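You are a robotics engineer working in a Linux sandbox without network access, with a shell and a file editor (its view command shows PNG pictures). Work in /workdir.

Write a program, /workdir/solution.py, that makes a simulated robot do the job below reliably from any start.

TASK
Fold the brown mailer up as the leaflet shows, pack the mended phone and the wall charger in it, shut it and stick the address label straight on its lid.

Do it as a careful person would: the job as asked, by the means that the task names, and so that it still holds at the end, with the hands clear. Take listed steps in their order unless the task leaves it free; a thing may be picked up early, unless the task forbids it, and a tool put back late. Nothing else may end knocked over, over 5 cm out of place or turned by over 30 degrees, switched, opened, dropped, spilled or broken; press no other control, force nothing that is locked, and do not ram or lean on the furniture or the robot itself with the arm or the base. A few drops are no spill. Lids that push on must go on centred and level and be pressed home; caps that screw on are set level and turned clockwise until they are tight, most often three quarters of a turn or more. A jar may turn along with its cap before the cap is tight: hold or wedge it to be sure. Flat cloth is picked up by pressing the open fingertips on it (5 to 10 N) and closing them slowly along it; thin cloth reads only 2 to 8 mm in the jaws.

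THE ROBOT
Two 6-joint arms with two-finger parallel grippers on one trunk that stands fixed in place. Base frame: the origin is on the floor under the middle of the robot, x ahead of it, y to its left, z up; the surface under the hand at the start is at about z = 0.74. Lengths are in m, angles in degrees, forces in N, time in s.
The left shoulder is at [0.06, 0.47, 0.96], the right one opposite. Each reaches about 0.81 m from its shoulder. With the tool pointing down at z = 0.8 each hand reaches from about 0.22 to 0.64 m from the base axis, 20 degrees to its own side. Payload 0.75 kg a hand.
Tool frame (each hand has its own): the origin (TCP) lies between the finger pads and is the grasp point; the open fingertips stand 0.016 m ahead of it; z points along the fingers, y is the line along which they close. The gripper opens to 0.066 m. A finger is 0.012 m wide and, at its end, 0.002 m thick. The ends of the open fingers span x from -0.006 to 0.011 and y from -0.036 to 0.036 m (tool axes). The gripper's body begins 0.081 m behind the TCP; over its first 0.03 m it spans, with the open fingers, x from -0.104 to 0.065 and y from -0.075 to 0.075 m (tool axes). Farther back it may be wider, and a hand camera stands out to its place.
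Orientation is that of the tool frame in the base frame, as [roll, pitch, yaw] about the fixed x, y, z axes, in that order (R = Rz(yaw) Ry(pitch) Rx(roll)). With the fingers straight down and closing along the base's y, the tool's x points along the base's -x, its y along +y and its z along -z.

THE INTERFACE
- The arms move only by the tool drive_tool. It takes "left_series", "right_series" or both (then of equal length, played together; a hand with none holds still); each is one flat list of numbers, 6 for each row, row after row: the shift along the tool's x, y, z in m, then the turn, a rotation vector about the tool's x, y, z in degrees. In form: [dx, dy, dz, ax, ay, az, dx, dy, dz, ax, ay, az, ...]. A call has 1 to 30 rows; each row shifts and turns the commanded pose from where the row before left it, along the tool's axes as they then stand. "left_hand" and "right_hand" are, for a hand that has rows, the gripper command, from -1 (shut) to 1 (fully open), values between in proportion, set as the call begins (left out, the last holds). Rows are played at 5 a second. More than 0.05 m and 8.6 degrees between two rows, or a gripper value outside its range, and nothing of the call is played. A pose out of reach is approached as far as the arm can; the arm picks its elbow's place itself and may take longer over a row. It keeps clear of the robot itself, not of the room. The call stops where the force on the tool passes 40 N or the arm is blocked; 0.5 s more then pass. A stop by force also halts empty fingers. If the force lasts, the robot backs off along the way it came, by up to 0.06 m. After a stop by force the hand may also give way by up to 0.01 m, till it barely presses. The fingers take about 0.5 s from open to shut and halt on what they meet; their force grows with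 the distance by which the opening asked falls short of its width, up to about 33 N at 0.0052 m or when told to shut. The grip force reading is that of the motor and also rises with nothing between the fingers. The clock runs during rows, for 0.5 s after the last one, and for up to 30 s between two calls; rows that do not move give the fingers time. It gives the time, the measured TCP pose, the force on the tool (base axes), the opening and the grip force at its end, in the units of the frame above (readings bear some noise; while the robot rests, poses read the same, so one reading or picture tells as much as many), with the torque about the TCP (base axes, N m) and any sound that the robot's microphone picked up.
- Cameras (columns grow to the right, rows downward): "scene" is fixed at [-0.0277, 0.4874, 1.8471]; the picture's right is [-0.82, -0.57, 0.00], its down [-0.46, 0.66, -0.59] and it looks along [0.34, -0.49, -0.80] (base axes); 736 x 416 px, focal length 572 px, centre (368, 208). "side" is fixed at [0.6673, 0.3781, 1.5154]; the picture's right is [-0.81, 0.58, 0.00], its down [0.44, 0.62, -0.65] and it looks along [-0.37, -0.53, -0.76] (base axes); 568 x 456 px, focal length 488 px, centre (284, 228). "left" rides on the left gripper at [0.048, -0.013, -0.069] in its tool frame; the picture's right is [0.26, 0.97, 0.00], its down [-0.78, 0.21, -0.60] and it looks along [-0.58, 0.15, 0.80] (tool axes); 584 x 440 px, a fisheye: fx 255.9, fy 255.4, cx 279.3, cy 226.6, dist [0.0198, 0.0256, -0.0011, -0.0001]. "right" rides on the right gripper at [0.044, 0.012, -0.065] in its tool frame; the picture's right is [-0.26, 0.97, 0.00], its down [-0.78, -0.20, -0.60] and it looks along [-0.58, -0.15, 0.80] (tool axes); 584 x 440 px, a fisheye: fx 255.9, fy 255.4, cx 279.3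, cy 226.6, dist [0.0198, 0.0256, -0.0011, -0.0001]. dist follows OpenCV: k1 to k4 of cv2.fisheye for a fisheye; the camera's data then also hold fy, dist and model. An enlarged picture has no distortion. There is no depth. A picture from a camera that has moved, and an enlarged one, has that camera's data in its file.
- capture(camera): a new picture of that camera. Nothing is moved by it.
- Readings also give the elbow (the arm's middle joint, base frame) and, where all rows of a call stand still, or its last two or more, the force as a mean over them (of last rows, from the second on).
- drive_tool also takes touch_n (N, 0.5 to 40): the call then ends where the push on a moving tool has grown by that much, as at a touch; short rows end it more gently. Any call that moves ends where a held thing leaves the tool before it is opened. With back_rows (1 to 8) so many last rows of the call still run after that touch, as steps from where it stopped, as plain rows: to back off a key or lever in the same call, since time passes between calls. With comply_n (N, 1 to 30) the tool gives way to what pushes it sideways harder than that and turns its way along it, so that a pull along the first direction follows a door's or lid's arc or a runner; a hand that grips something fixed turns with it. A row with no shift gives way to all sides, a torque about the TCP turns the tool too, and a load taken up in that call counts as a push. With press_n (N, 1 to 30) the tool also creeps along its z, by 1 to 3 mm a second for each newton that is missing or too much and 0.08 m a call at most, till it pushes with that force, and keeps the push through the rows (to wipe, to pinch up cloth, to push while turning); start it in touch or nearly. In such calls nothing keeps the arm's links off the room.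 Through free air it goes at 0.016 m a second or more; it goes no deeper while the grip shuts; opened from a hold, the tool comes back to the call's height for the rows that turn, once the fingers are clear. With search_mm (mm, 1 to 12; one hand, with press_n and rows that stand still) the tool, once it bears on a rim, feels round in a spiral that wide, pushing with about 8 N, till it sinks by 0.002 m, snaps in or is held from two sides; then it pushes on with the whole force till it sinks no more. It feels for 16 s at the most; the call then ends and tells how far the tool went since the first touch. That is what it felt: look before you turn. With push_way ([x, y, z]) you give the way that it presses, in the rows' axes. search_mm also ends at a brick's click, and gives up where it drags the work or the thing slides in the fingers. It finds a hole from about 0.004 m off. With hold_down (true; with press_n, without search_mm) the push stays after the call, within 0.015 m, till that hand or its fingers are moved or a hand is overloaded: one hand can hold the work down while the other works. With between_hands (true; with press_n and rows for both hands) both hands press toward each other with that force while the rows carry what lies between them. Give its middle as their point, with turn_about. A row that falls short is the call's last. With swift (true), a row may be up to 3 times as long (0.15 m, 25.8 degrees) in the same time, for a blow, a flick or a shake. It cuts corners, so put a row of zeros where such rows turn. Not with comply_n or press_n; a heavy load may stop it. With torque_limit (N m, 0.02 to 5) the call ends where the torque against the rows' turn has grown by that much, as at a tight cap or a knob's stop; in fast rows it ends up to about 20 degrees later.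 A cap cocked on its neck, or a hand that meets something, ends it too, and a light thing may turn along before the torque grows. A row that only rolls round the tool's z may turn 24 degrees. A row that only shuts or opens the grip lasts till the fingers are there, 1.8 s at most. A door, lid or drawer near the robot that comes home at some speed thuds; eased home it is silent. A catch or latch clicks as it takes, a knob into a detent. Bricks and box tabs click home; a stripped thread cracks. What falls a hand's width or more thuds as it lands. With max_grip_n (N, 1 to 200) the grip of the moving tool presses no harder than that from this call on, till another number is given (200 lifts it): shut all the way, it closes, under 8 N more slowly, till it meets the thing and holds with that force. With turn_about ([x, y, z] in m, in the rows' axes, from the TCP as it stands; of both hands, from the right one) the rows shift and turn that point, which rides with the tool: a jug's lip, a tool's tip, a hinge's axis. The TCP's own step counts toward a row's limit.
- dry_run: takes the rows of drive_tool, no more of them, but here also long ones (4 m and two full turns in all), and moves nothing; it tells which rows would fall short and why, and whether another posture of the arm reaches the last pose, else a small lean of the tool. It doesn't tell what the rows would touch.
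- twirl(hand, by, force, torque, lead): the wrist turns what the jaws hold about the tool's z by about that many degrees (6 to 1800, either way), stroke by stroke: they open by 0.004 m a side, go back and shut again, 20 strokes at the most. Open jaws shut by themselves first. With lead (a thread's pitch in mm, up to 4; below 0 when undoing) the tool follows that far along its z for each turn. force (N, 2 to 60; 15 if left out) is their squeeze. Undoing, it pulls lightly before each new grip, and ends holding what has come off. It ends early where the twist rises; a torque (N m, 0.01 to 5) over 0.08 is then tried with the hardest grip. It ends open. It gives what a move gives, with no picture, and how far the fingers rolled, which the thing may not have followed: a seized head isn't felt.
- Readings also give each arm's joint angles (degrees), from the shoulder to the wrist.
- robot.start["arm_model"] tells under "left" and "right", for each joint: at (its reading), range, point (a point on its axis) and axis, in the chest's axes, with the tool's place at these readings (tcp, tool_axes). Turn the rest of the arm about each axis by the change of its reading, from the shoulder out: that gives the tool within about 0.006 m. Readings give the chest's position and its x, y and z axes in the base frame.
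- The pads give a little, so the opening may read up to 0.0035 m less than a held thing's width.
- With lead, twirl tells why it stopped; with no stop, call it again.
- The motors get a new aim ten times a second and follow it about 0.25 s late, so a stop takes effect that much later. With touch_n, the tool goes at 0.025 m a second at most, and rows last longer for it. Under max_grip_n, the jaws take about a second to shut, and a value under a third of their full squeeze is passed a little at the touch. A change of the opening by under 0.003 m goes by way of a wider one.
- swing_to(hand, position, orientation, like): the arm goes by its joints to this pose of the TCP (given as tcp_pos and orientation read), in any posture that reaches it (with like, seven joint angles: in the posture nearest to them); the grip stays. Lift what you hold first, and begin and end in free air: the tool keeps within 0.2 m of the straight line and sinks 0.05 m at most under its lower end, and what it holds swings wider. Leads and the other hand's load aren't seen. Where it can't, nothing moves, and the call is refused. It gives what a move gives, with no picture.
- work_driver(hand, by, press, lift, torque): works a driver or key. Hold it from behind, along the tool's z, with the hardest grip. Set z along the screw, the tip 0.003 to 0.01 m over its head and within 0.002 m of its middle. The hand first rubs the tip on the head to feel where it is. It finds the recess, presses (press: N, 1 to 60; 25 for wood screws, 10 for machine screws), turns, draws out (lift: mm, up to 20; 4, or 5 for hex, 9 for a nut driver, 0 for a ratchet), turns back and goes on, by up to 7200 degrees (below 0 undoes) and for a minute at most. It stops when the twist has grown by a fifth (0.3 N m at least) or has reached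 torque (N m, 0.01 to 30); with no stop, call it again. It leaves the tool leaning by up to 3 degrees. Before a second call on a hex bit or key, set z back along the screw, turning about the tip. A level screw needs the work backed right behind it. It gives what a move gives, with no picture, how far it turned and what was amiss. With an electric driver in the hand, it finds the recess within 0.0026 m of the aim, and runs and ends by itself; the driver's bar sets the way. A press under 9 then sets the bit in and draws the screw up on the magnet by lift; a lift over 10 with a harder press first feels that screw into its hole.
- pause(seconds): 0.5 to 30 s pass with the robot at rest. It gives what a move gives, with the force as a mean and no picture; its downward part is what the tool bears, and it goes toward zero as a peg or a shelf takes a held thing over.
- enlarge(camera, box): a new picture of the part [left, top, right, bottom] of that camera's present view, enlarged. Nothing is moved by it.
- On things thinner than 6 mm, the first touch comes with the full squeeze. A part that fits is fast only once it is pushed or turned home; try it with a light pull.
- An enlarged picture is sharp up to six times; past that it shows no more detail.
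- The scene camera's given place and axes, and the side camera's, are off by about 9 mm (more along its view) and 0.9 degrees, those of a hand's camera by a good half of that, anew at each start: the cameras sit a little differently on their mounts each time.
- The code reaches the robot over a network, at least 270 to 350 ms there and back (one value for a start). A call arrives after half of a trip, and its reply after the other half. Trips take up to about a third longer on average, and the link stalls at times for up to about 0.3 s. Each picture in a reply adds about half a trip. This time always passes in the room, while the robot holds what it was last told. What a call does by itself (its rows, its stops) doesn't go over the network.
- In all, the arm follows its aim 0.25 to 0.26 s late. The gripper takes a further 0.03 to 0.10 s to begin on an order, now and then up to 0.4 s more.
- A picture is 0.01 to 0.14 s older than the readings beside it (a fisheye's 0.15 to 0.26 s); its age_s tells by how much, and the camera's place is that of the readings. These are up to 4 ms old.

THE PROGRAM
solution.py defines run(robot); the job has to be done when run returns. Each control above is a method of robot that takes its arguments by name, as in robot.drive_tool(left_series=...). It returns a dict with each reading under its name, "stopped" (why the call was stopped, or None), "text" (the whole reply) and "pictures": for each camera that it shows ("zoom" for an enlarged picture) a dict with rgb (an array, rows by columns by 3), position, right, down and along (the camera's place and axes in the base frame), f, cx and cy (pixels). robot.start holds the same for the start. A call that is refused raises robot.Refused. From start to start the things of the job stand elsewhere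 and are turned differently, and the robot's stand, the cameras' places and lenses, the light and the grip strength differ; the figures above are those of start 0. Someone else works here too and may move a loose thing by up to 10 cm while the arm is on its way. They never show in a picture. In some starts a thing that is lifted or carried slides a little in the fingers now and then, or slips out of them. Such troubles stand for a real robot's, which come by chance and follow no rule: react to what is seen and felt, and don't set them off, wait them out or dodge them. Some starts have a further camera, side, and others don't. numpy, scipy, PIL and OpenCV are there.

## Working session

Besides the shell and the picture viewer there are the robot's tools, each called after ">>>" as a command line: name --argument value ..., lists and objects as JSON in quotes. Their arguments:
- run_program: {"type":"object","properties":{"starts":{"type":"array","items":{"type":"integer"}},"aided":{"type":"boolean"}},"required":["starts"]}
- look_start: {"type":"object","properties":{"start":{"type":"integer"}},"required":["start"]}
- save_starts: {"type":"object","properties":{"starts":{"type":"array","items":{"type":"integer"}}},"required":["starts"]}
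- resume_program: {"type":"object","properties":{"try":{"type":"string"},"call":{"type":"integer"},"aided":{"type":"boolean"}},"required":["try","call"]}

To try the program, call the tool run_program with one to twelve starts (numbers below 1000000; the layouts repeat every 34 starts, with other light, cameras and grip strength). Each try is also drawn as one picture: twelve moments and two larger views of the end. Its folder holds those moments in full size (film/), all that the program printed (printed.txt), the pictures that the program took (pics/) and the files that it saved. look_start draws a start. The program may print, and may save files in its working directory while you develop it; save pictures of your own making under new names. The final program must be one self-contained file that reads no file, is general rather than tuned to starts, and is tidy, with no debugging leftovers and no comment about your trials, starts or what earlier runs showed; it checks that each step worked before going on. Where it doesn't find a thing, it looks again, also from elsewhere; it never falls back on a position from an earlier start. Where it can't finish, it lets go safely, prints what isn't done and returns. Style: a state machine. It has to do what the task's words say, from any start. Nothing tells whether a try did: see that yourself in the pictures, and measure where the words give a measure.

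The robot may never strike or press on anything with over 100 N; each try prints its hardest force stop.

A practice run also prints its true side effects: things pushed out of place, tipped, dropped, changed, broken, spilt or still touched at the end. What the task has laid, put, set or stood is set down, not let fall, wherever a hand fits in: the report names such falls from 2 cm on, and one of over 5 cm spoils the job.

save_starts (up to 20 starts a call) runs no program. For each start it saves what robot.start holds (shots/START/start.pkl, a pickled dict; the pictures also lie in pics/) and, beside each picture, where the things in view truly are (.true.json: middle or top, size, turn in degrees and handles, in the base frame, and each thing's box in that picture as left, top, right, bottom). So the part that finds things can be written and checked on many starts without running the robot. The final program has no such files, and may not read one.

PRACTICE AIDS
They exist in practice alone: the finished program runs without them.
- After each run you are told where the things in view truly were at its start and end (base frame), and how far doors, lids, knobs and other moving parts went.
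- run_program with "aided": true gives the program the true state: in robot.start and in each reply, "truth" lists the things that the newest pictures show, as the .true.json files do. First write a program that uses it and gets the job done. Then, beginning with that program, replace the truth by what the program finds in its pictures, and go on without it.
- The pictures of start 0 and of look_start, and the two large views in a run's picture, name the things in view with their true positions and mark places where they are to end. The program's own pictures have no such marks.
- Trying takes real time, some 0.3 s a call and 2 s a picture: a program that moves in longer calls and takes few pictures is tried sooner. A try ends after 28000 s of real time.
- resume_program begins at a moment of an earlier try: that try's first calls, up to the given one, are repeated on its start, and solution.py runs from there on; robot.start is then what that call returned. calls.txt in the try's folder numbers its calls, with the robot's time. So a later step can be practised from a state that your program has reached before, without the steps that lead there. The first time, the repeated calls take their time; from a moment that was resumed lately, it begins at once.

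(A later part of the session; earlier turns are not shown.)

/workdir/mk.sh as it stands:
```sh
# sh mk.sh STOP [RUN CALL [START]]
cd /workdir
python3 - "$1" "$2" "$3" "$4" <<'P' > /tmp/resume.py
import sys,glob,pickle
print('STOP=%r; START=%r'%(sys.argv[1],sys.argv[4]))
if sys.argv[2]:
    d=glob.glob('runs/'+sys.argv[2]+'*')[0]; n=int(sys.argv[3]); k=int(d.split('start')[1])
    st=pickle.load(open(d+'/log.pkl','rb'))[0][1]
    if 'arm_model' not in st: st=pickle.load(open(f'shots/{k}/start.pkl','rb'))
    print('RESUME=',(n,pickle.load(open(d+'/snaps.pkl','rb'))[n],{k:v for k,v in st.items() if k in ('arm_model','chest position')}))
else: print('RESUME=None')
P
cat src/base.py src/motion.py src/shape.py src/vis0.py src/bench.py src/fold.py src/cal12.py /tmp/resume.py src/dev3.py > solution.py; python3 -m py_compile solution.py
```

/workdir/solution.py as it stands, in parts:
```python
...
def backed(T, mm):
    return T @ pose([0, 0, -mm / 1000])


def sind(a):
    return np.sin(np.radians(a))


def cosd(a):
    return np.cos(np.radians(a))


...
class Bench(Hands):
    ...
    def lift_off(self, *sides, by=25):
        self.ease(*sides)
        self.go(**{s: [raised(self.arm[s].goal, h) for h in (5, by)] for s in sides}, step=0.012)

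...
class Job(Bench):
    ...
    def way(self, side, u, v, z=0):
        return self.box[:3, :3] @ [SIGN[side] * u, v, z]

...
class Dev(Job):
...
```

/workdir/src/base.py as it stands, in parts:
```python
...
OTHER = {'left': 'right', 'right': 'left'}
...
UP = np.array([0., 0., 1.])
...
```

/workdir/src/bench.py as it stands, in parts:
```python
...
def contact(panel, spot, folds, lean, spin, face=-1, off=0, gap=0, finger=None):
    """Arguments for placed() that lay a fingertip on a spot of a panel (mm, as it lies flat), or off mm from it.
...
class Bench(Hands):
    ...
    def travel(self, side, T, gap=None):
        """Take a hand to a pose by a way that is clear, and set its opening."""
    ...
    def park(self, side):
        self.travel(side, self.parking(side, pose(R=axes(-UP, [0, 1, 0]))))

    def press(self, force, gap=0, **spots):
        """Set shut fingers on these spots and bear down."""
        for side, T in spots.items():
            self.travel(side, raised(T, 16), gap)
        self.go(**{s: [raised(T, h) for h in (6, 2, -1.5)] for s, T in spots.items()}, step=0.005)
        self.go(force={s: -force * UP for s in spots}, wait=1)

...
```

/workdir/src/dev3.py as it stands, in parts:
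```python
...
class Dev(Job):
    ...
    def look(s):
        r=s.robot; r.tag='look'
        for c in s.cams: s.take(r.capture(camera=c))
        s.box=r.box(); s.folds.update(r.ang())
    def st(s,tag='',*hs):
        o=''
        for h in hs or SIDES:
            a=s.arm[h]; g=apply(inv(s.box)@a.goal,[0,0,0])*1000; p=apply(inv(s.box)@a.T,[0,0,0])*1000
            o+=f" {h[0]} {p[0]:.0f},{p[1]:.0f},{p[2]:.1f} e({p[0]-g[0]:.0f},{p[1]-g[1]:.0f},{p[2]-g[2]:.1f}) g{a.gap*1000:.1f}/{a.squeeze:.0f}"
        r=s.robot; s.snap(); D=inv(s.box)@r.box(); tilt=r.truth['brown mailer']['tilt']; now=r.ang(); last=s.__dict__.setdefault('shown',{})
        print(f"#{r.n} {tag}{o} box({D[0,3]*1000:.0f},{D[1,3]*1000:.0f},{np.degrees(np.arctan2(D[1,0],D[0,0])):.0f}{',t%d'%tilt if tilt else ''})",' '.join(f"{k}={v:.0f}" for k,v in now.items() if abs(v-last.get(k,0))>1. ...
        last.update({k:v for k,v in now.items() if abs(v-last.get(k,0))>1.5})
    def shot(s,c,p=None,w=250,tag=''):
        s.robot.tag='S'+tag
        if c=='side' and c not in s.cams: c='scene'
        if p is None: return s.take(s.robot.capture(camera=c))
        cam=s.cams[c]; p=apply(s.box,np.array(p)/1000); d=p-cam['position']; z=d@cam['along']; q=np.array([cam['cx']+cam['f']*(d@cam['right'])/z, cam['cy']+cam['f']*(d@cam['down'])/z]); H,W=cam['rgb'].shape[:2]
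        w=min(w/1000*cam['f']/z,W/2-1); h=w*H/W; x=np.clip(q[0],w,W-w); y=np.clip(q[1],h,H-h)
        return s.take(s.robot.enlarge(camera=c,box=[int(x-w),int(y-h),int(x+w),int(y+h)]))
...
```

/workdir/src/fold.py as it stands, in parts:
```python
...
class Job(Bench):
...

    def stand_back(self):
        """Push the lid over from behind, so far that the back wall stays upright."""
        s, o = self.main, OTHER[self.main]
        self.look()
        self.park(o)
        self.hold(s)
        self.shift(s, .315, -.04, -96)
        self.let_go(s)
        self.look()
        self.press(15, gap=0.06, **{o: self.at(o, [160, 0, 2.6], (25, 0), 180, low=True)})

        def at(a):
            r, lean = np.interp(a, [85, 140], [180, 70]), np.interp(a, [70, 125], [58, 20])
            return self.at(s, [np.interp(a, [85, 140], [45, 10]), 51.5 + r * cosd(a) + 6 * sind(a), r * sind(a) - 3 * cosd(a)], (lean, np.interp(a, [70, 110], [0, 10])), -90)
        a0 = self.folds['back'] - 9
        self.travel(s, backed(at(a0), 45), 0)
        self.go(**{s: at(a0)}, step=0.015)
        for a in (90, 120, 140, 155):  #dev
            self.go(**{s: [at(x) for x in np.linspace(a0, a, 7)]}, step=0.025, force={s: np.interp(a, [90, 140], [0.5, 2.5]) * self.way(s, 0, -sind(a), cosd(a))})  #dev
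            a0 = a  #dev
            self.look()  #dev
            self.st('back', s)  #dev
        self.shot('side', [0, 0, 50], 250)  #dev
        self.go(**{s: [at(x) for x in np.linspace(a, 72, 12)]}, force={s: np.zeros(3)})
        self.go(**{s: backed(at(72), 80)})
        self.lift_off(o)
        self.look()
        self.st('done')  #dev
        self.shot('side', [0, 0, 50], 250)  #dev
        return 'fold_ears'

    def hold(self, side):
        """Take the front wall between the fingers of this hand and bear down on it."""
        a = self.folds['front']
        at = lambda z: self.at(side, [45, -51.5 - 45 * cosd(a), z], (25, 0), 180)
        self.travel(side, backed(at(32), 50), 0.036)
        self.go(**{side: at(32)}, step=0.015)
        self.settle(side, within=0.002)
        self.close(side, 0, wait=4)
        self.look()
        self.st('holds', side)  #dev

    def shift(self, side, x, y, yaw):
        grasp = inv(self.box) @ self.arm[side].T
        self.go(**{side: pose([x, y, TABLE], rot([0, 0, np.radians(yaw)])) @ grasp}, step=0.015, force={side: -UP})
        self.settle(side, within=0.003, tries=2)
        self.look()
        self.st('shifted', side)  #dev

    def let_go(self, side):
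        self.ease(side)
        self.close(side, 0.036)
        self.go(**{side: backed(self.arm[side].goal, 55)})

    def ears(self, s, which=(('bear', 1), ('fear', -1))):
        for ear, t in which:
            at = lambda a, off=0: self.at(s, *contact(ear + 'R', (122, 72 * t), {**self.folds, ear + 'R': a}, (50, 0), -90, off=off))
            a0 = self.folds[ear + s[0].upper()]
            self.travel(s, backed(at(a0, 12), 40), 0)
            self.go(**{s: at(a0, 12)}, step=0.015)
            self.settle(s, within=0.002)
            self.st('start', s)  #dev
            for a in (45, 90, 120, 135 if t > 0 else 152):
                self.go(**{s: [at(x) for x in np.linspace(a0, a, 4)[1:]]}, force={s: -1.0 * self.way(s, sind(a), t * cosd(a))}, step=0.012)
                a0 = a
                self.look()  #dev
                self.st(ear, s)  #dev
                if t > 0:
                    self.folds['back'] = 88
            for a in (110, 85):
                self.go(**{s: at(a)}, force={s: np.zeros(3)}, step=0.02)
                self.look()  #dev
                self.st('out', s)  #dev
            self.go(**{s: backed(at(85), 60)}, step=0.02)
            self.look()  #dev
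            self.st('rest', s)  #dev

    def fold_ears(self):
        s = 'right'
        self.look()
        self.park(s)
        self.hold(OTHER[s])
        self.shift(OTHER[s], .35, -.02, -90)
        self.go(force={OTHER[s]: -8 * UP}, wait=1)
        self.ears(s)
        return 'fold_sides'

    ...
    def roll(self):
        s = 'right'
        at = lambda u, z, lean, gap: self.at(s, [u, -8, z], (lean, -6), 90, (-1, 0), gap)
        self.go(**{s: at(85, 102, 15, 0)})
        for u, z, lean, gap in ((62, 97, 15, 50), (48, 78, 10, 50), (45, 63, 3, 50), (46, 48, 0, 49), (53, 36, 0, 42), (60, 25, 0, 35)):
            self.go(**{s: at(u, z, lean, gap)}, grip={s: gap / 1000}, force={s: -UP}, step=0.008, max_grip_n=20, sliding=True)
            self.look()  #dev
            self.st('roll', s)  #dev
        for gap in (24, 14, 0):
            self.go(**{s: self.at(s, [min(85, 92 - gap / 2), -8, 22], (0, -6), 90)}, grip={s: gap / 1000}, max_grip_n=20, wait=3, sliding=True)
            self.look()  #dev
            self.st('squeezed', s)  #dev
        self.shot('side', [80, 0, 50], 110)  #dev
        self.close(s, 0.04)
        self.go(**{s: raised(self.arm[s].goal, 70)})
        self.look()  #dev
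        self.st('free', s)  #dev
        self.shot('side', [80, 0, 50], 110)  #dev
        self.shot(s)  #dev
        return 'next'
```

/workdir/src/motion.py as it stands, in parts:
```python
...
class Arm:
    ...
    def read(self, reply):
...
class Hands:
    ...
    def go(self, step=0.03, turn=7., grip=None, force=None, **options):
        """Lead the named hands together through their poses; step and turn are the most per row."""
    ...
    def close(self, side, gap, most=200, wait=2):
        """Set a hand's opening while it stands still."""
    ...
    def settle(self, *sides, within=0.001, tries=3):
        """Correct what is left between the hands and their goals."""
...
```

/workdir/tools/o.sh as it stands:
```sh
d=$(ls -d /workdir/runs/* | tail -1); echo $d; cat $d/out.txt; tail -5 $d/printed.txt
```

```bash
cd /workdir; sh tools/o.sh; python3 tools/mont.py - : 1 700
```

```text
/workdir/runs/050_start12
== #295 probe
#301 c r 84,-3,25.0 e(0,2,3.0) g8.2/10 box(0,0,-0) innerR=120 topR=59
#304 f4 r 84,-4,25.0 e(-0,-0,2.0) g8.2/10 box(0,0,-0) 
#307 f8 r 84,-3,24.9 e(0,-0,1.9) g8.3/10 box(0,0,0) 
#310 f12 r 84,-3,24.7 e(0,-0,1.8) g8.4/10 box(0,0,0) 
#313 f17 r 84,-3,24.5 e(0,-0,1.9) g8.7/11 box(0,0,0) innerR=118 topR=61
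#318 open r 85,-4,24.5 e(1,0,0.0) g20.3/1 box(0,0,0) innerR=114 topR=58
#321 open r 83,-4,25.0 e(-1,-0,0.5) g40.0/0 box(0,0,0) innerR=101 topR=54 outerR=88
== #321 next {'topL': 1, 'bearL': -6, 'innerL': 2, 'fearL': -6, 'back': 80, 'front': 90, 'innerR': 101, 'topR': 54, 'outerR': 88, 'fearR': 89, 'bearR': 89, 'wingR': 1, 'tuck': 1}
1
```

View /workdir/view/a.png

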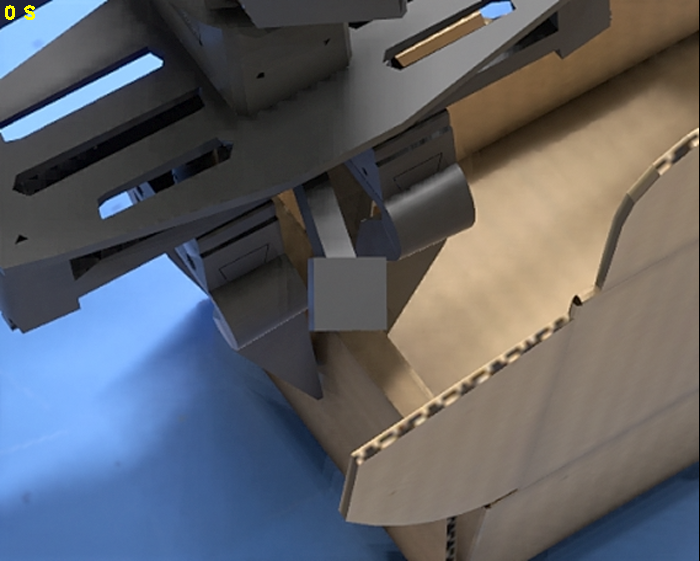

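```bash
cd /workdir
python3 - <<'E'
s=open('src/fold.py').read()
i=s.index("        self.go(**{s: at(85, 102, 15, 0)})"); j=s.index("        self.shot('side', [80, 0, 50], 110)  #dev")
s=s[:i]+'''        self.go(**{s: at(88, 100, 15, 0)})
        self.settle(s, within=0.002, tries=2)
        for u, z, lean, gap, f in ((82, 82, 12, 45, 1), (73, 72, 5, 45, 2), (69, 62, 0, 45, 4), (69, 59, 0, 45, 5), (48, 60, 0, 49, 1.5), (47, 50, 0, 48, 1), (52, 38, 0, 42, 1), (60, 26, 0, 34, 1), (68, 18, 0, 25, 1), (74, 14, 0, 18, 1), (79, 11, 0, 12, 1)):
            self.go(**{s: at(u, z, lean, gap)}, grip={s: gap / 1000}, force={s: -f * UP}, step=0.008, max_grip_n=20, sliding=True)
            self.look()  #dev
            self.st('roll', s)  #dev
        self.close(s, 0, 20, wait=4)
        self.look()  #dev
        self.st('squeezed', s)  #dev
'''+s[j:]
open('src/fold.py','w').write(s)
E
sh mk.sh next 049 265 roll
```

```text
(no output)
```

>>> resume_program --try "runs/049_start12" --call 265 --aided true

```text
start 12: the program ran to its end; ended at 392 s after 48 calls; force stops 0; side effects: rp mailer front is still touched; picture: runs/051_start12/film.png
truly, at the start (base frame, m): brown mailer middle [0.332, -0.066, 0.741], turned -85.0 degrees; mended phone middle [0.288, -0.341, 0.748], turned -37.0 degrees; brown mailer inside top [0.336, -0.066, 0.743], turned -85.0 degrees; wall charger middle [0.555, -0.262, 0.749], turned -54.0 degrees; address label middle [0.515, 0.187, 0.815], turned -56.0 degrees; brown mailer left outer wall middle [0.321, 0.051, 0.741], turned to -0.0 degrees (shut 90.0, open 0.0); brown mailer left wall top middle [0.318, 0.084, 0.741], turned to -0.0 degrees (shut 90.0, open 0.0); brown mailer left back ear middle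 [0.401, 0.048, 0.741], turned to 0.0 degrees (shut 90.0, open 0.0); brown mailer left inner wall middle [0.315, 0.116, 0.741], turned to -0.0 degrees (shut 90.0, open 0.0); brown mailer left front ear middle [0.243, 0.034, 0.741], turned to -0.0 degrees (shut 90.0, open 0.0); brown mailer left lid wing middle [0.483, 0.046, 0.741], turned to 0.0 degrees (shut 90.0, open 0.0); brown mailer back wall middle [0.412, -0.059, 0.741], turned to -0.0 degrees (shut 90.0, open 0.0); brown mailer front wall middle [0.251, -0.073, 0.741], turned to 0.0 degrees (shut 90.0, open 0.0); brown mailer right inner wall middle [0.348, -0.248, 0.741], turned to -0.0 degrees (shut 90.0, open 0.0); brown mailer right wall top middle [0.345, -0.217, 0.741], turned to -0.0 degrees (shut 90.0, open 0.0); brown mailer right outer wall middle [0.342, -0.184, 0.741], turned to -0.0 degrees (shut 90.0, open 0.0)
truly, at the end (base frame, m): brown mailer middle [0.352, -0.019, 0.742], turned -91.0 degrees; mended phone middle [0.288, -0.341, 0.748], turned -37.0 degrees; brown mailer inside top [0.356, -0.019, 0.743], turned -91.0 degrees; wall charger middle [0.555, -0.262, 0.749], turned -54.0 degrees; address label middle [0.515, 0.187, 0.815], turned -56.0 degrees; brown mailer right inner wall middle [0.351, -0.116, 0.803], turned to 68.6 degrees (shut 90.0, open 0.0); brown mailer front wall middle [0.3, -0.018, 0.771], turned to 89.7 degrees (shut 90.0, open 0.0); brown mailer left front ear middle [0.3, 0.089, 0.77], turned to -6.0 degrees (shut 90.0, open 0.0); brown mailer right wall top middle [0.35, -0.143, 0.792], turned to 42.7 degrees (shut 90.0, open 0.0); brown mailer right front ear middle [0.322, -0.105, 0.77], turned to 86.1 degrees (shut 90.0, open 0.0); brown mailer right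 outer wall middle [0.35, -0.125, 0.765], turned to 51.7 degrees (shut 90.0, open 0.0); brown mailer right back ear middle [0.385, -0.108, 0.773], turned to 80.7 degrees (shut 90.0, open 0.0); brown mailer right lid wing middle [0.42, -0.118, 0.849], turned to 1.4 degrees (shut 90.0, open 0.0); brown mailer left outer wall middle [0.354, 0.099, 0.742], turned to 0.8 degrees (shut 90.0, open 0.0); brown mailer lid middle [0.422, -0.02, 0.849], turned to 0.6 degrees (shut 90.0, open 0.0); brown mailer left wall top middle [0.354, 0.132, 0.742], turned to 1.1 degrees (shut 90.0, open 0.0)
truly, parts that move: brown mailer left outer wall turns from 90 (shut) to 0 (open) degrees: -0 at the start, -0 to 5.7 on the way, 0.8 at the end; brown mailer left wall top turns from 90 (shut) to 0 (open) degrees: -0 at the start, -0.4 to 2.8 on the way, 1.1 at the end; brown mailer left back ear turns from 90 (shut) to 0 (open) degrees: 0 at the start, -6.1 to 0 on the way, -6 at the end; brown mailer left inner wall turns from 90 (shut) to 0 (open) degrees: -0 at the start, -0 to 2.3 on the way, 2.3 at the end; brown mailer left front ear turns from 90 (shut) to 0 (open) degrees: -0 at the start, -6 to -0 on the way, -6 at the end; brown mailer left lid wing turns from 90 (shut) to 0 (open) degrees: 0 at the start, 0 to 0.1 on the way, 0.1 at the end; brown mailer back wall turns from 90 (shut) to 0 (open) degrees: -0 at the start, -0 to 81.3 on the way, 80.4 at the end; brown mailer front wall turns from 90 (shut) to 0 (open) degrees: 0 at the start, 0 to 89.8 on the way, 89.7 at the end
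```

```bash
cd /workdir; sh tools/o.sh; python3 tools/mont.py - : 3 400
```

```text
/workdir/runs/051_start12
== #265 roll
#271 roll r 106,-5,77.4 e(2,3,0.0) g44.5/0 box(0,0,0) topR=10 outerR=90 bearR=90
#274 roll r 100,-4,70.8 e(4,3,0.8) g44.4/0 box(0,0,0) innerR=10 topR=39
#277 roll r 94,-4,64.3 e(3,4,2.3) g44.3/0 box(0,0,0) innerR=19 topR=68 bearR=96
#280 roll r 94,-4,61.5 e(2,4,2.5) g44.2/0 box(0,0,0) innerR=24 topR=75 bearR=98
#283 roll r 77,-5,60.7 e(4,3,0.7) g49.1/0 box(0,0,0) back=78 innerR=18
#286 roll r 72,-4,52.5 e(1,4,2.5) g48.3/0 box(0,0,0) innerR=30
#289 roll r 73,-5,41.1 e(-0,3,3.1) g42.0/0 box(0,0,0) innerR=55 topR=73 bearR=96
#292 roll r 75,-5,28.8 e(-2,3,2.8) g31.9/1 box(0,0,0) innerR=76 outerR=88 bearR=89
#295 roll r 79,-6,20.7 e(-2,2,2.7) g27.7/2 box(0,0,0) innerR=93 topR=69
#298 roll r 81,-6,15.0 e(-2,2,1.0) g18.2/1 box(0,0,0) innerR=102
  STOP stopped in row 1 (right hand): the held thing left the tool; the commanded pose is now the measured one
#303 roll r 86,-8,7.5 e(2,-3,-3.5) g12.0/1 box(0,0,0) back=80 innerR=116 topR=63 outerR=90
#306 squeezed r 84,-8,7.3 e(1,-4,-3.7) g8.0/22 box(0,0,0) 
#311 free r 81,-8,82.3 e(-3,-2,1.3) g40.3/0 box(0,0,0) innerR=69 topR=43 outerR=52 fearR=86 bearR=81
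== #313 next {'topL': 1, 'bearL': -6, 'innerL': 2, 'fearL': -6, 'back': 80, 'front': 90, 'innerR': 69, 'topR': 43, 'outerR': 52, 'fearR': 86, 'bearR': 81, 'wingR': 1, 'tuck': 1}
3
```

```bash
cd /workdir; sh mk.sh next 044 109 probe; cat >> solution.py <<'E'
def probe(self):
    s,o='right','left'
    self.look()
    at=lambda a,r:self.at(s,[10, 51.5 + r * cosd(a) + 6 * sind(a), r * sind(a) - 3 * cosd(a)],(20,10),-90)
    for a,f in ((140,2.5),(148,4),(152,6),(156,8),(158,10),(160,13)):
        self.go(**{s:at(a,50)},step=.008,force={s:f*self.way(s,0,-sind(a),cosd(a))},wait=1); self.look(); self.st(f'f{f}',s)
    self.shot('side',[0,0,50],200)
    def at(a):
        r, lean = np.interp(a, [85, 140], [180, 60]), np.interp(a, [70, 125], [58, 20])
        return self.at(s, [np.interp(a, [85, 140], [45, 10]), 51.5 + r * cosd(a) + 6 * sind(a), r * sind(a) - 3 * cosd(a)], (lean, np.interp(a, [70, 110], [0, 10])), -90)
    self.go(**{s:at(140)},force={s:np.zeros(3)})
    self.go(**{s: [at(x) for x in np.linspace(140, 75, 12)]})
    self.go(**{s: backed(at(75), 80)})
    self.lift_off(o); self.look(); self.st('done')
    return 'next'
Dev.probe=probe
E
```

```text
(no output)
```

>>> resume_program --try "runs/044_start12" --call 109 --aided true

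```text
start 12: the program ran to its end; ended at 201 s after 28 calls; force stops 0; side effects: none; picture: runs/052_start12/film.png
truly, at the start (base frame, m): brown mailer middle [0.332, -0.066, 0.741], turned -85.0 degrees; mended phone middle [0.288, -0.341, 0.748], turned -37.0 degrees; brown mailer inside top [0.336, -0.066, 0.743], turned -85.0 degrees; wall charger middle [0.555, -0.262, 0.749], turned -54.0 degrees; address label middle [0.515, 0.187, 0.815], turned -56.0 degrees; brown mailer left outer wall middle [0.321, 0.051, 0.741], turned to -0.0 degrees (shut 90.0, open 0.0); brown mailer left wall top middle [0.318, 0.084, 0.741], turned to -0.0 degrees (shut 90.0, open 0.0); brown mailer left back ear middle [0.401, 0.048, 0.741], turned to 0.0 degrees (shut 90.0, open 0.0); brown mailer left inner wall middle [0.315, 0.116, 0.741], turned to -0.0 degrees (shut 90.0, open 0.0); brown mailer left front ear middle [0.243, 0.034, 0.741], turned to -0.0 degrees (shut 90.0, open 0.0); brown mailer left lid wing middle [0.483, 0.046, 0.741], turned to 0.0 degrees (shut 90.0, open 0.0); brown mailer back wall middle [0.412, -0.059, 0.741], turned to -0.0 degrees (shut 90.0, open 0.0); brown mailer front wall middle [0.251, -0.073, 0.741], turned to 0.0 degrees (shut 90.0, open 0.0); brown mailer right inner wall middle [0.348, -0.248, 0.741], turned to -0.0 degrees (shut 90.0, open 0.0); brown mailer right wall top middle [0.345, -0.217, 0.741], turned to -0.0 degrees (shut 90.0, open 0.0); brown mailer right outer wall middle [0.342, -0.184, 0.741], turned to -0.0 degrees (shut 90.0, open 0.0)
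truly, at the end (base frame, m): brown mailer middle [0.315, -0.038, 0.742], turned -97.0 degrees; mended phone middle [0.288, -0.341, 0.748], turned -37.0 degrees; brown mailer inside top [0.319, -0.038, 0.743], turned -97.0 degrees; wall charger middle [0.555, -0.262, 0.749], turned -54.0 degrees; address label middle [0.515, 0.187, 0.815], turned -56.0 degrees; brown mailer left inner wall middle [0.337, 0.144, 0.742], turned to 0.6 degrees (shut 90.0, open 0.0); brown mailer left wall top middle [0.333, 0.112, 0.742], turned to -0.5 degrees (shut 90.0, open 0.0); brown mailer left outer wall middle [0.329, 0.08, 0.742], turned to -0.1 degrees (shut 90.0, open 0.0); brown mailer left back ear middle [0.388, 0.059, 0.77], turned to -28.4 degrees (shut 90.0, open 0.0); brown mailer left front ear middle [0.265, 0.077, 0.767], turned to -6.0 degrees (shut 90.0, open 0.0); brown mailer left lid wing middle [0.373, 0.055, 0.851], turned to 0.3 degrees (shut 90.0, open 0.0); brown mailer right lid wing middle [0.35, -0.141, 0.851], turned to 0.1 degrees (shut 90.0, open 0.0); brown mailer tuck flap middle [0.357, -0.043, 0.926], turned to -0.1 degrees (shut 90.0, open 0.0); brown mailer back wall middle [0.365, -0.044, 0.771], turned to 92.3 degrees (shut 90.0, open 0.0); brown mailer front wall middle [0.254, -0.03, 0.769], turned to 68.8 degrees (shut 90.0, open 0.0); brown mailer lid middle [0.361, -0.043, 0.85], turned to 1.0 degrees (shut 90.0, open 0.0)
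truly, parts that move: brown mailer left outer wall turns from 90 (shut) to 0 (open) degrees: -0 at the start, -0.7 to 2.7 on the way, -0.1 at the end; brown mailer left wall top turns from 90 (shut) to 0 (open) degrees: -0 at the start, -1 to 0.4 on the way, -0.5 at the end; brown mailer left back ear turns from 90 (shut) to 0 (open) degrees: 0 at the start, -57.3 to 0.3 on the way, -28.4 at the end; brown mailer left inner wall turns from 90 (shut) to 0 (open) degrees: -0 at the start, -0 to 1.2 on the way, 0.6 at the end; brown mailer left front ear turns from 90 (shut) to 0 (open) degrees: -0 at the start, -19.3 to 0.1 on the way, -6 at the end; brown mailer left lid wing turns from 90 (shut) to 0 (open) degrees: 0 at the start, 0 to 0.6 on the way, 0.3 at the end; brown mailer back wall turns from 90 (shut) to 0 (open) degrees: -0 at the start, -0 to 156.9 on the way, 92.3 at the end; brown mailer front wall turns from 90 (shut) to 0 (open) degrees: 0 at the start, 0 to 143.6 on the way, 68.8 at the end
```

```bash
cd /workdir; sh tools/o.sh
```

```text
/workdir/runs/052_start12
== #109 probe
#114 f2.5 r 4,15,39.7 e(-6,-2,5.3) g0.0/26 box(0,0,-0) bearL=-5 back=138 bearR=-5 lid=1
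#117 f4 r 3,13,36.7 e(-7,1,7.7) g0.0/25 box(0,0,-0) bearL=-11 back=142 bearR=-11
#120 f6 r 4,11,33.9 e(-6,1,7.8) g0.0/26 box(0,0,-0) bearL=-19 back=146 bearR=-19
#123 f8 r 4,9,31.5 e(-6,1,8.4) g0.0/26 box(0,0,-0) bearL=-28 back=148 bearR=-28
#126 f10 r 4,7,29.4 e(-6,0,7.9) g0.0/26 box(0,0,-0) bearL=-36 back=151 bearR=-36
#129 f13 r 4,6,26.1 e(-6,-1,6.2) g0.0/26 box(0,0,-0) bearL=-53 back=156 front=71 bearR=-53 lid=-2
#137 done l -157,1,29.5 e(2,2,0.8) g59.5/0 r 109,115,222.9 e(1,5,3.4) g0.0/26 box(0,0,-0) bearL=-28 back=92 front=69 bearR=-28 lid=1
== #137 next {'bearL': -28, 'fearL': -6, 'back': 92, 'front': 69, 'fearR': -6, 'bearR': -28}
```

```bash
cd /workdir; python3 - <<'E'
s=open('src/fold.py').read()
i=s.index("    def stand_back(self):"); j=s.index("    def hold(self")
s=s[:i]+'''    def stand_back(self):
        """Push the lid over from behind, so far that the back wall stays upright."""
        s, o = self.main, OTHER[self.main]
        self.look()
        self.park(o)
        self.hold(s)
        self.shift(s, .315, -.04, -96)
        self.let_go(s)
        self.look()
        self.press(15, gap=0.06, **{o: self.at(o, [160, 0, 2.6], (25, 0), 180, low=True)})

        def at(a):
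            r, lean = np.interp(a, [85, 140, 146], [180, 65, 50]), np.interp(a, [70, 125], [58, 20])
            return self.at(s, [np.interp(a, [85, 140], [45, 10]), 51.5 + r * cosd(a) + 6 * sind(a), r * sind(a) - 3 * cosd(a)], (lean, np.interp(a, [70, 110], [0, 10])), -90)
        a0 = self.folds['back'] - 9
        self.travel(s, backed(at(a0), 45), 0)
        self.go(**{s: at(a0)}, step=0.015)
        for a, f in ((90, .5), (120, 1), (146, 3), (162, 15)):
            self.go(**{s: [at(x) for x in np.linspace(a0, a, 7)]}, step=0.025, force={s: f * self.way(s, 0, -sind(a), cosd(a))}, wait=1)
            a0 = a
        self.look()  #dev
        self.st('back', s)  #dev
        self.go(**{s: at(146)}, force={s: np.zeros(3)})
        self.go(**{s: [at(x) for x in np.linspace(140, 80, 10)] + [backed(at(80), 80)]})
        self.lift_off(o)
        return 'fold_ears'

'''+s[j:]
i=s.index("    def ears(self"); j=s.index("    def fold_ears(self")
s=s[:i]+'''    def ears(self, s):
        for ear, t in (('bear', 1), ('fear', -1)):
            at = lambda a, off=0: self.at(s, *contact(ear + 'R', (122, 72 * t), {'front': 90, 'back': 88, ear + 'R': a}, (50, 0), -90, off=off))
            a0 = self.folds[ear + s[0].upper()]
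            self.travel(s, backed(at(a0, 14), 40), 0)
            self.go(**{s: at(a0, 14)}, step=0.015)
            self.settle(s, within=0.002)
            for a in (45, 100, 130, 160):
                self.go(**{s: [at(x) for x in np.linspace(a0, a, 5)[1:]]}, force={s: -1.0 * self.way(s, sind(a), t * cosd(a))}, step=0.012)
                a0 = a
            self.look()  #dev
            self.st(ear, s)  #dev
            self.go(**{s: [at(a) for a in (135, 110, 95, 85)] + [backed(at(85), 60)]}, force={s: np.zeros(3)}, step=0.012)
            self.look()  #dev
            self.st('rest', s)  #dev
        at = lambda a, off=0: self.at(s, *contact('back', (70, 92), {'back': a}, (55, 12), -90, off=off))
        self.travel(s, backed(at(78, 12), 70), 0)
        self.go(**{s: at(78, 12)}, step=0.02)
        self.go(**{s: at(97)}, step=0.005, force={s: self.way(s, 0, -1)})
        self.go(**{s: at(80, 6)}, step=0.004, force={s: np.zeros(3)})
        self.go(**{s: backed(at(80, 10), 70)})
        self.look()  #dev
        self.st('righted', s)  #dev

'''+s[j:]
open('src/fold.py','w').write(s)
E
sh mk.sh next 052 137 fold_ears
```

```text
(no output)
```

>>> resume_program --try "runs/052_start12" --call 137 --aided true

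```text
start 12: the program ran to its end; ended at 323 s after 104 calls; force stops 0; side effects: rp mailer front is still touched; picture: runs/053_start12/film.png
truly, at the start (base frame, m): brown mailer middle [0.332, -0.066, 0.741], turned -85.0 degrees; mended phone middle [0.288, -0.341, 0.748], turned -37.0 degrees; brown mailer inside top [0.336, -0.066, 0.743], turned -85.0 degrees; wall charger middle [0.555, -0.262, 0.749], turned -54.0 degrees; address label middle [0.515, 0.187, 0.815], turned -56.0 degrees; brown mailer left outer wall middle [0.321, 0.051, 0.741], turned to -0.0 degrees (shut 90.0, open 0.0); brown mailer left wall top middle [0.318, 0.084, 0.741], turned to -0.0 degrees (shut 90.0, open 0.0); brown mailer left back ear middle [0.401, 0.048, 0.741], turned to 0.0 degrees (shut 90.0, open 0.0); brown mailer left inner wall middle [0.315, 0.116, 0.741], turned to -0.0 degrees (shut 90.0, open 0.0); brown mailer left front ear middle [0.243, 0.034, 0.741], turned to -0.0 degrees (shut 90.0, open 0.0); brown mailer left lid wing middle [0.483, 0.046, 0.741], turned to 0.0 degrees (shut 90.0, open 0.0); brown mailer back wall middle [0.412, -0.059, 0.741], turned to -0.0 degrees (shut 90.0, open 0.0); brown mailer front wall middle [0.251, -0.073, 0.741], turned to 0.0 degrees (shut 90.0, open 0.0); brown mailer right inner wall middle [0.348, -0.248, 0.741], turned to -0.0 degrees (shut 90.0, open 0.0); brown mailer right wall top middle [0.345, -0.217, 0.741], turned to -0.0 degrees (shut 90.0, open 0.0); brown mailer right outer wall middle [0.342, -0.184, 0.741], turned to -0.0 degrees (shut 90.0, open 0.0)
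truly, at the end (base frame, m): brown mailer middle [0.35, -0.022, 0.741], turned -91.0 degrees; mended phone middle [0.288, -0.341, 0.748], turned -37.0 degrees; brown mailer inside top [0.354, -0.022, 0.743], turned -91.0 degrees; wall charger middle [0.555, -0.262, 0.749], turned -54.0 degrees; address label middle [0.515, 0.187, 0.815], turned -56.0 degrees; brown mailer right inner wall middle [0.348, -0.12, 0.809], turned to 39.6 degrees (shut 90.0, open 0.0); brown mailer left front ear middle [0.298, 0.087, 0.77], turned to -5.9 degrees (shut 90.0, open 0.0); brown mailer front wall middle [0.298, -0.021, 0.771], turned to 89.2 degrees (shut 90.0, open 0.0); brown mailer right wall top middle [0.348, -0.145, 0.791], turned to 57.8 degrees (shut 90.0, open 0.0); brown mailer right lid wing middle [0.406, -0.121, 0.85], turned to 1.4 degrees (shut 90.0, open 0.0); brown mailer right front ear middle [0.319, -0.108, 0.77], turned to 85.7 degrees (shut 90.0, open 0.0); brown mailer right outer wall middle [0.348, -0.128, 0.765], turned to 51.7 degrees (shut 90.0, open 0.0); brown mailer right back ear middle [0.379, -0.11, 0.771], turned to 83.2 degrees (shut 90.0, open 0.0); brown mailer left outer wall middle [0.353, 0.096, 0.742], turned to 0.8 degrees (shut 90.0, open 0.0); brown mailer lid middle [0.409, -0.023, 0.85], turned to 0.5 degrees (shut 90.0, open 0.0); brown mailer left wall top middle [0.353, 0.129, 0.742], turned to 1.1 degrees (shut 90.0, open 0.0)
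truly, parts that move: brown mailer left outer wall turns from 90 (shut) to 0 (open) degrees: -0 at the start, -0.7 to 5.2 on the way, 0.8 at the end; brown mailer left wall top turns from 90 (shut) to 0 (open) degrees: -0 at the start, -0.8 to 2.4 on the way, 1.1 at the end; brown mailer left back ear turns from 90 (shut) to 0 (open) degrees: 0 at the start, -57.3 to 0 on the way, -28.2 at the end; brown mailer left inner wall turns from 90 (shut) to 0 (open) degrees: -0 at the start, -0 to 1.9 on the way, 1.9 at the end; brown mailer left front ear turns from 90 (shut) to 0 (open) degrees: -0 at the start, -6 to -0 on the way, -5.9 at the end; brown mailer left lid wing turns from 90 (shut) to 0 (open) degrees: 0 at the start, 0 to 0.6 on the way, 0.2 at the end; brown mailer back wall turns from 90 (shut) to 0 (open) degrees: -0 at the start, -0 to 156.9 on the way, 85.9 at the end; brown mailer front wall turns from 90 (shut) to 0 (open) degrees: 0 at the start, 0 to 91.1 on the way, 89.2 at the end
```

```bash
cd /workdir; sh tools/o.sh; python3 tools/mont.py - : 3 400
```

```text
/workdir/runs/053_start12
== #137 fold_ears
#145 holds l -45,-52,34.6 e(3,1,2.6) g1.8/32 box(0,0,-0) back=89 front=90
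#148 shifted l -45,-52,34.7 e(-0,0,0.1) g1.8/33 box(0,0,-0) 
#159 bear r 55,32,24.1 e(2,3,1.5) g0.0/25 box(0,0,0) back=77 bearR=149
#162 rest r 138,14,59.7 e(0,-1,-1.9) g0.0/26 box(0,0,0) bearR=80
#172 fear r 54,-31,23.8 e(-0,-3,2.0) g0.0/26 box(0,0,0) fearR=159
#175 rest r 136,-16,60.5 e(-1,-1,0.2) g0.0/26 box(0,0,0) fearR=86
#182 righted r 127,97,82.5 e(0,7,5.5) g0.0/26 box(0,0,0) back=93
== #182 fold_sides
#186 lifted l -56,-52,69.3 e(-0,2,0.8) g1.8/32 r 234,-5,24.0 e(-1,7,2.0) g0.0/26 box(-3,-0,-0,t15) outerL=5 topL=2 innerL=2 back=90 front=80
#187 under l -56,-52,69.7 e(-0,1,1.1) g1.8/33 r 183,-6,22.8 e(1,6,0.8) g0.0/26 box(-3,-1,0,t16) 
#189 lowered l -45,-52,34.5 e(-0,1,-0.1) g1.9/33 r 180,-5,45.3 e(1,7,0.6) g0.0/25 box(-1,1,1) outerL=1 front=89 innerR=9 topR=10 outerR=26
#192 up l -45,-52,34.5 e(-0,1,-0.1) g1.8/33 r 143,-6,87.1 e(-1,7,3.6) g0.0/26 box(0,0,-0,t2) back=85 front=91 outerR=56 fearR=87 bearR=84
#195 up l -45,-52,34.4 e(-0,1,-0.1) g1.8/33 r 92,-7,102.5 e(-1,5,3.3) g0.0/25 box(0,0,-0) front=89 innerR=6 topR=7 outerR=86 fearR=89 bearR=89
== #195 roll
#201 roll r 107,-4,76.2 e(3,4,-1.2) g44.7/0 box(0,0,-0) topR=10 outerR=90
#204 roll r 100,-3,69.8 e(5,4,-0.2) g44.4/0 box(0,0,-0) innerR=10 topR=41 bearR=90
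#207 roll r 95,-4,61.5 e(3,4,-0.5) g44.4/0 box(0,0,-0) topR=86
#210 roll r 95,-4,58.8 e(3,4,-0.2) g44.6/0 box(0,0,-0) innerR=8 topR=93
#213 roll r 76,-5,59.9 e(3,2,-0.1) g48.3/0 box(0,0,-0) innerR=6 topR=86
#216 roll r 71,-4,52.0 e(0,4,2.0) g48.3/0 box(0,0,-0) innerR=10 topR=94
#219 roll r 72,-5,40.3 e(-1,3,2.3) g42.3/0 box(0,0,0) innerR=27 topR=98
#222 roll r 75,-5,28.0 e(-3,2,2.0) g34.4/0 box(0,0,0) innerR=46
#225 roll r 77,-6,20.8 e(-3,2,2.8) g25.0/1 box(0,0,0) innerR=60
#228 roll r 78,-6,20.1 e(-5,2,6.1) g21.5/18 box(0,0,0) innerR=67 topR=95
#231 roll r 79,-6,20.1 e(-6,3,9.1) g21.4/18 box(0,0,0) innerR=70 topR=93
#234 squeezed r 79,-6,20.1 e(-6,3,9.1) g20.9/18 box(0,0,0) 
#239 free r 84,-4,80.5 e(0,2,-0.5) g39.9/0 box(0,0,0) innerR=40 topR=58 outerR=52 fearR=86 bearR=83
== #241 next {'topL': 1, 'bearL': -28, 'innerL': 2, 'fearL': -6, 'back': 86, 'front': 89, 'innerR': 40, 'topR': 58, 'outerR': 52, 'fearR': 86, 'bearR': 83, 'wingR': 1}
3
```

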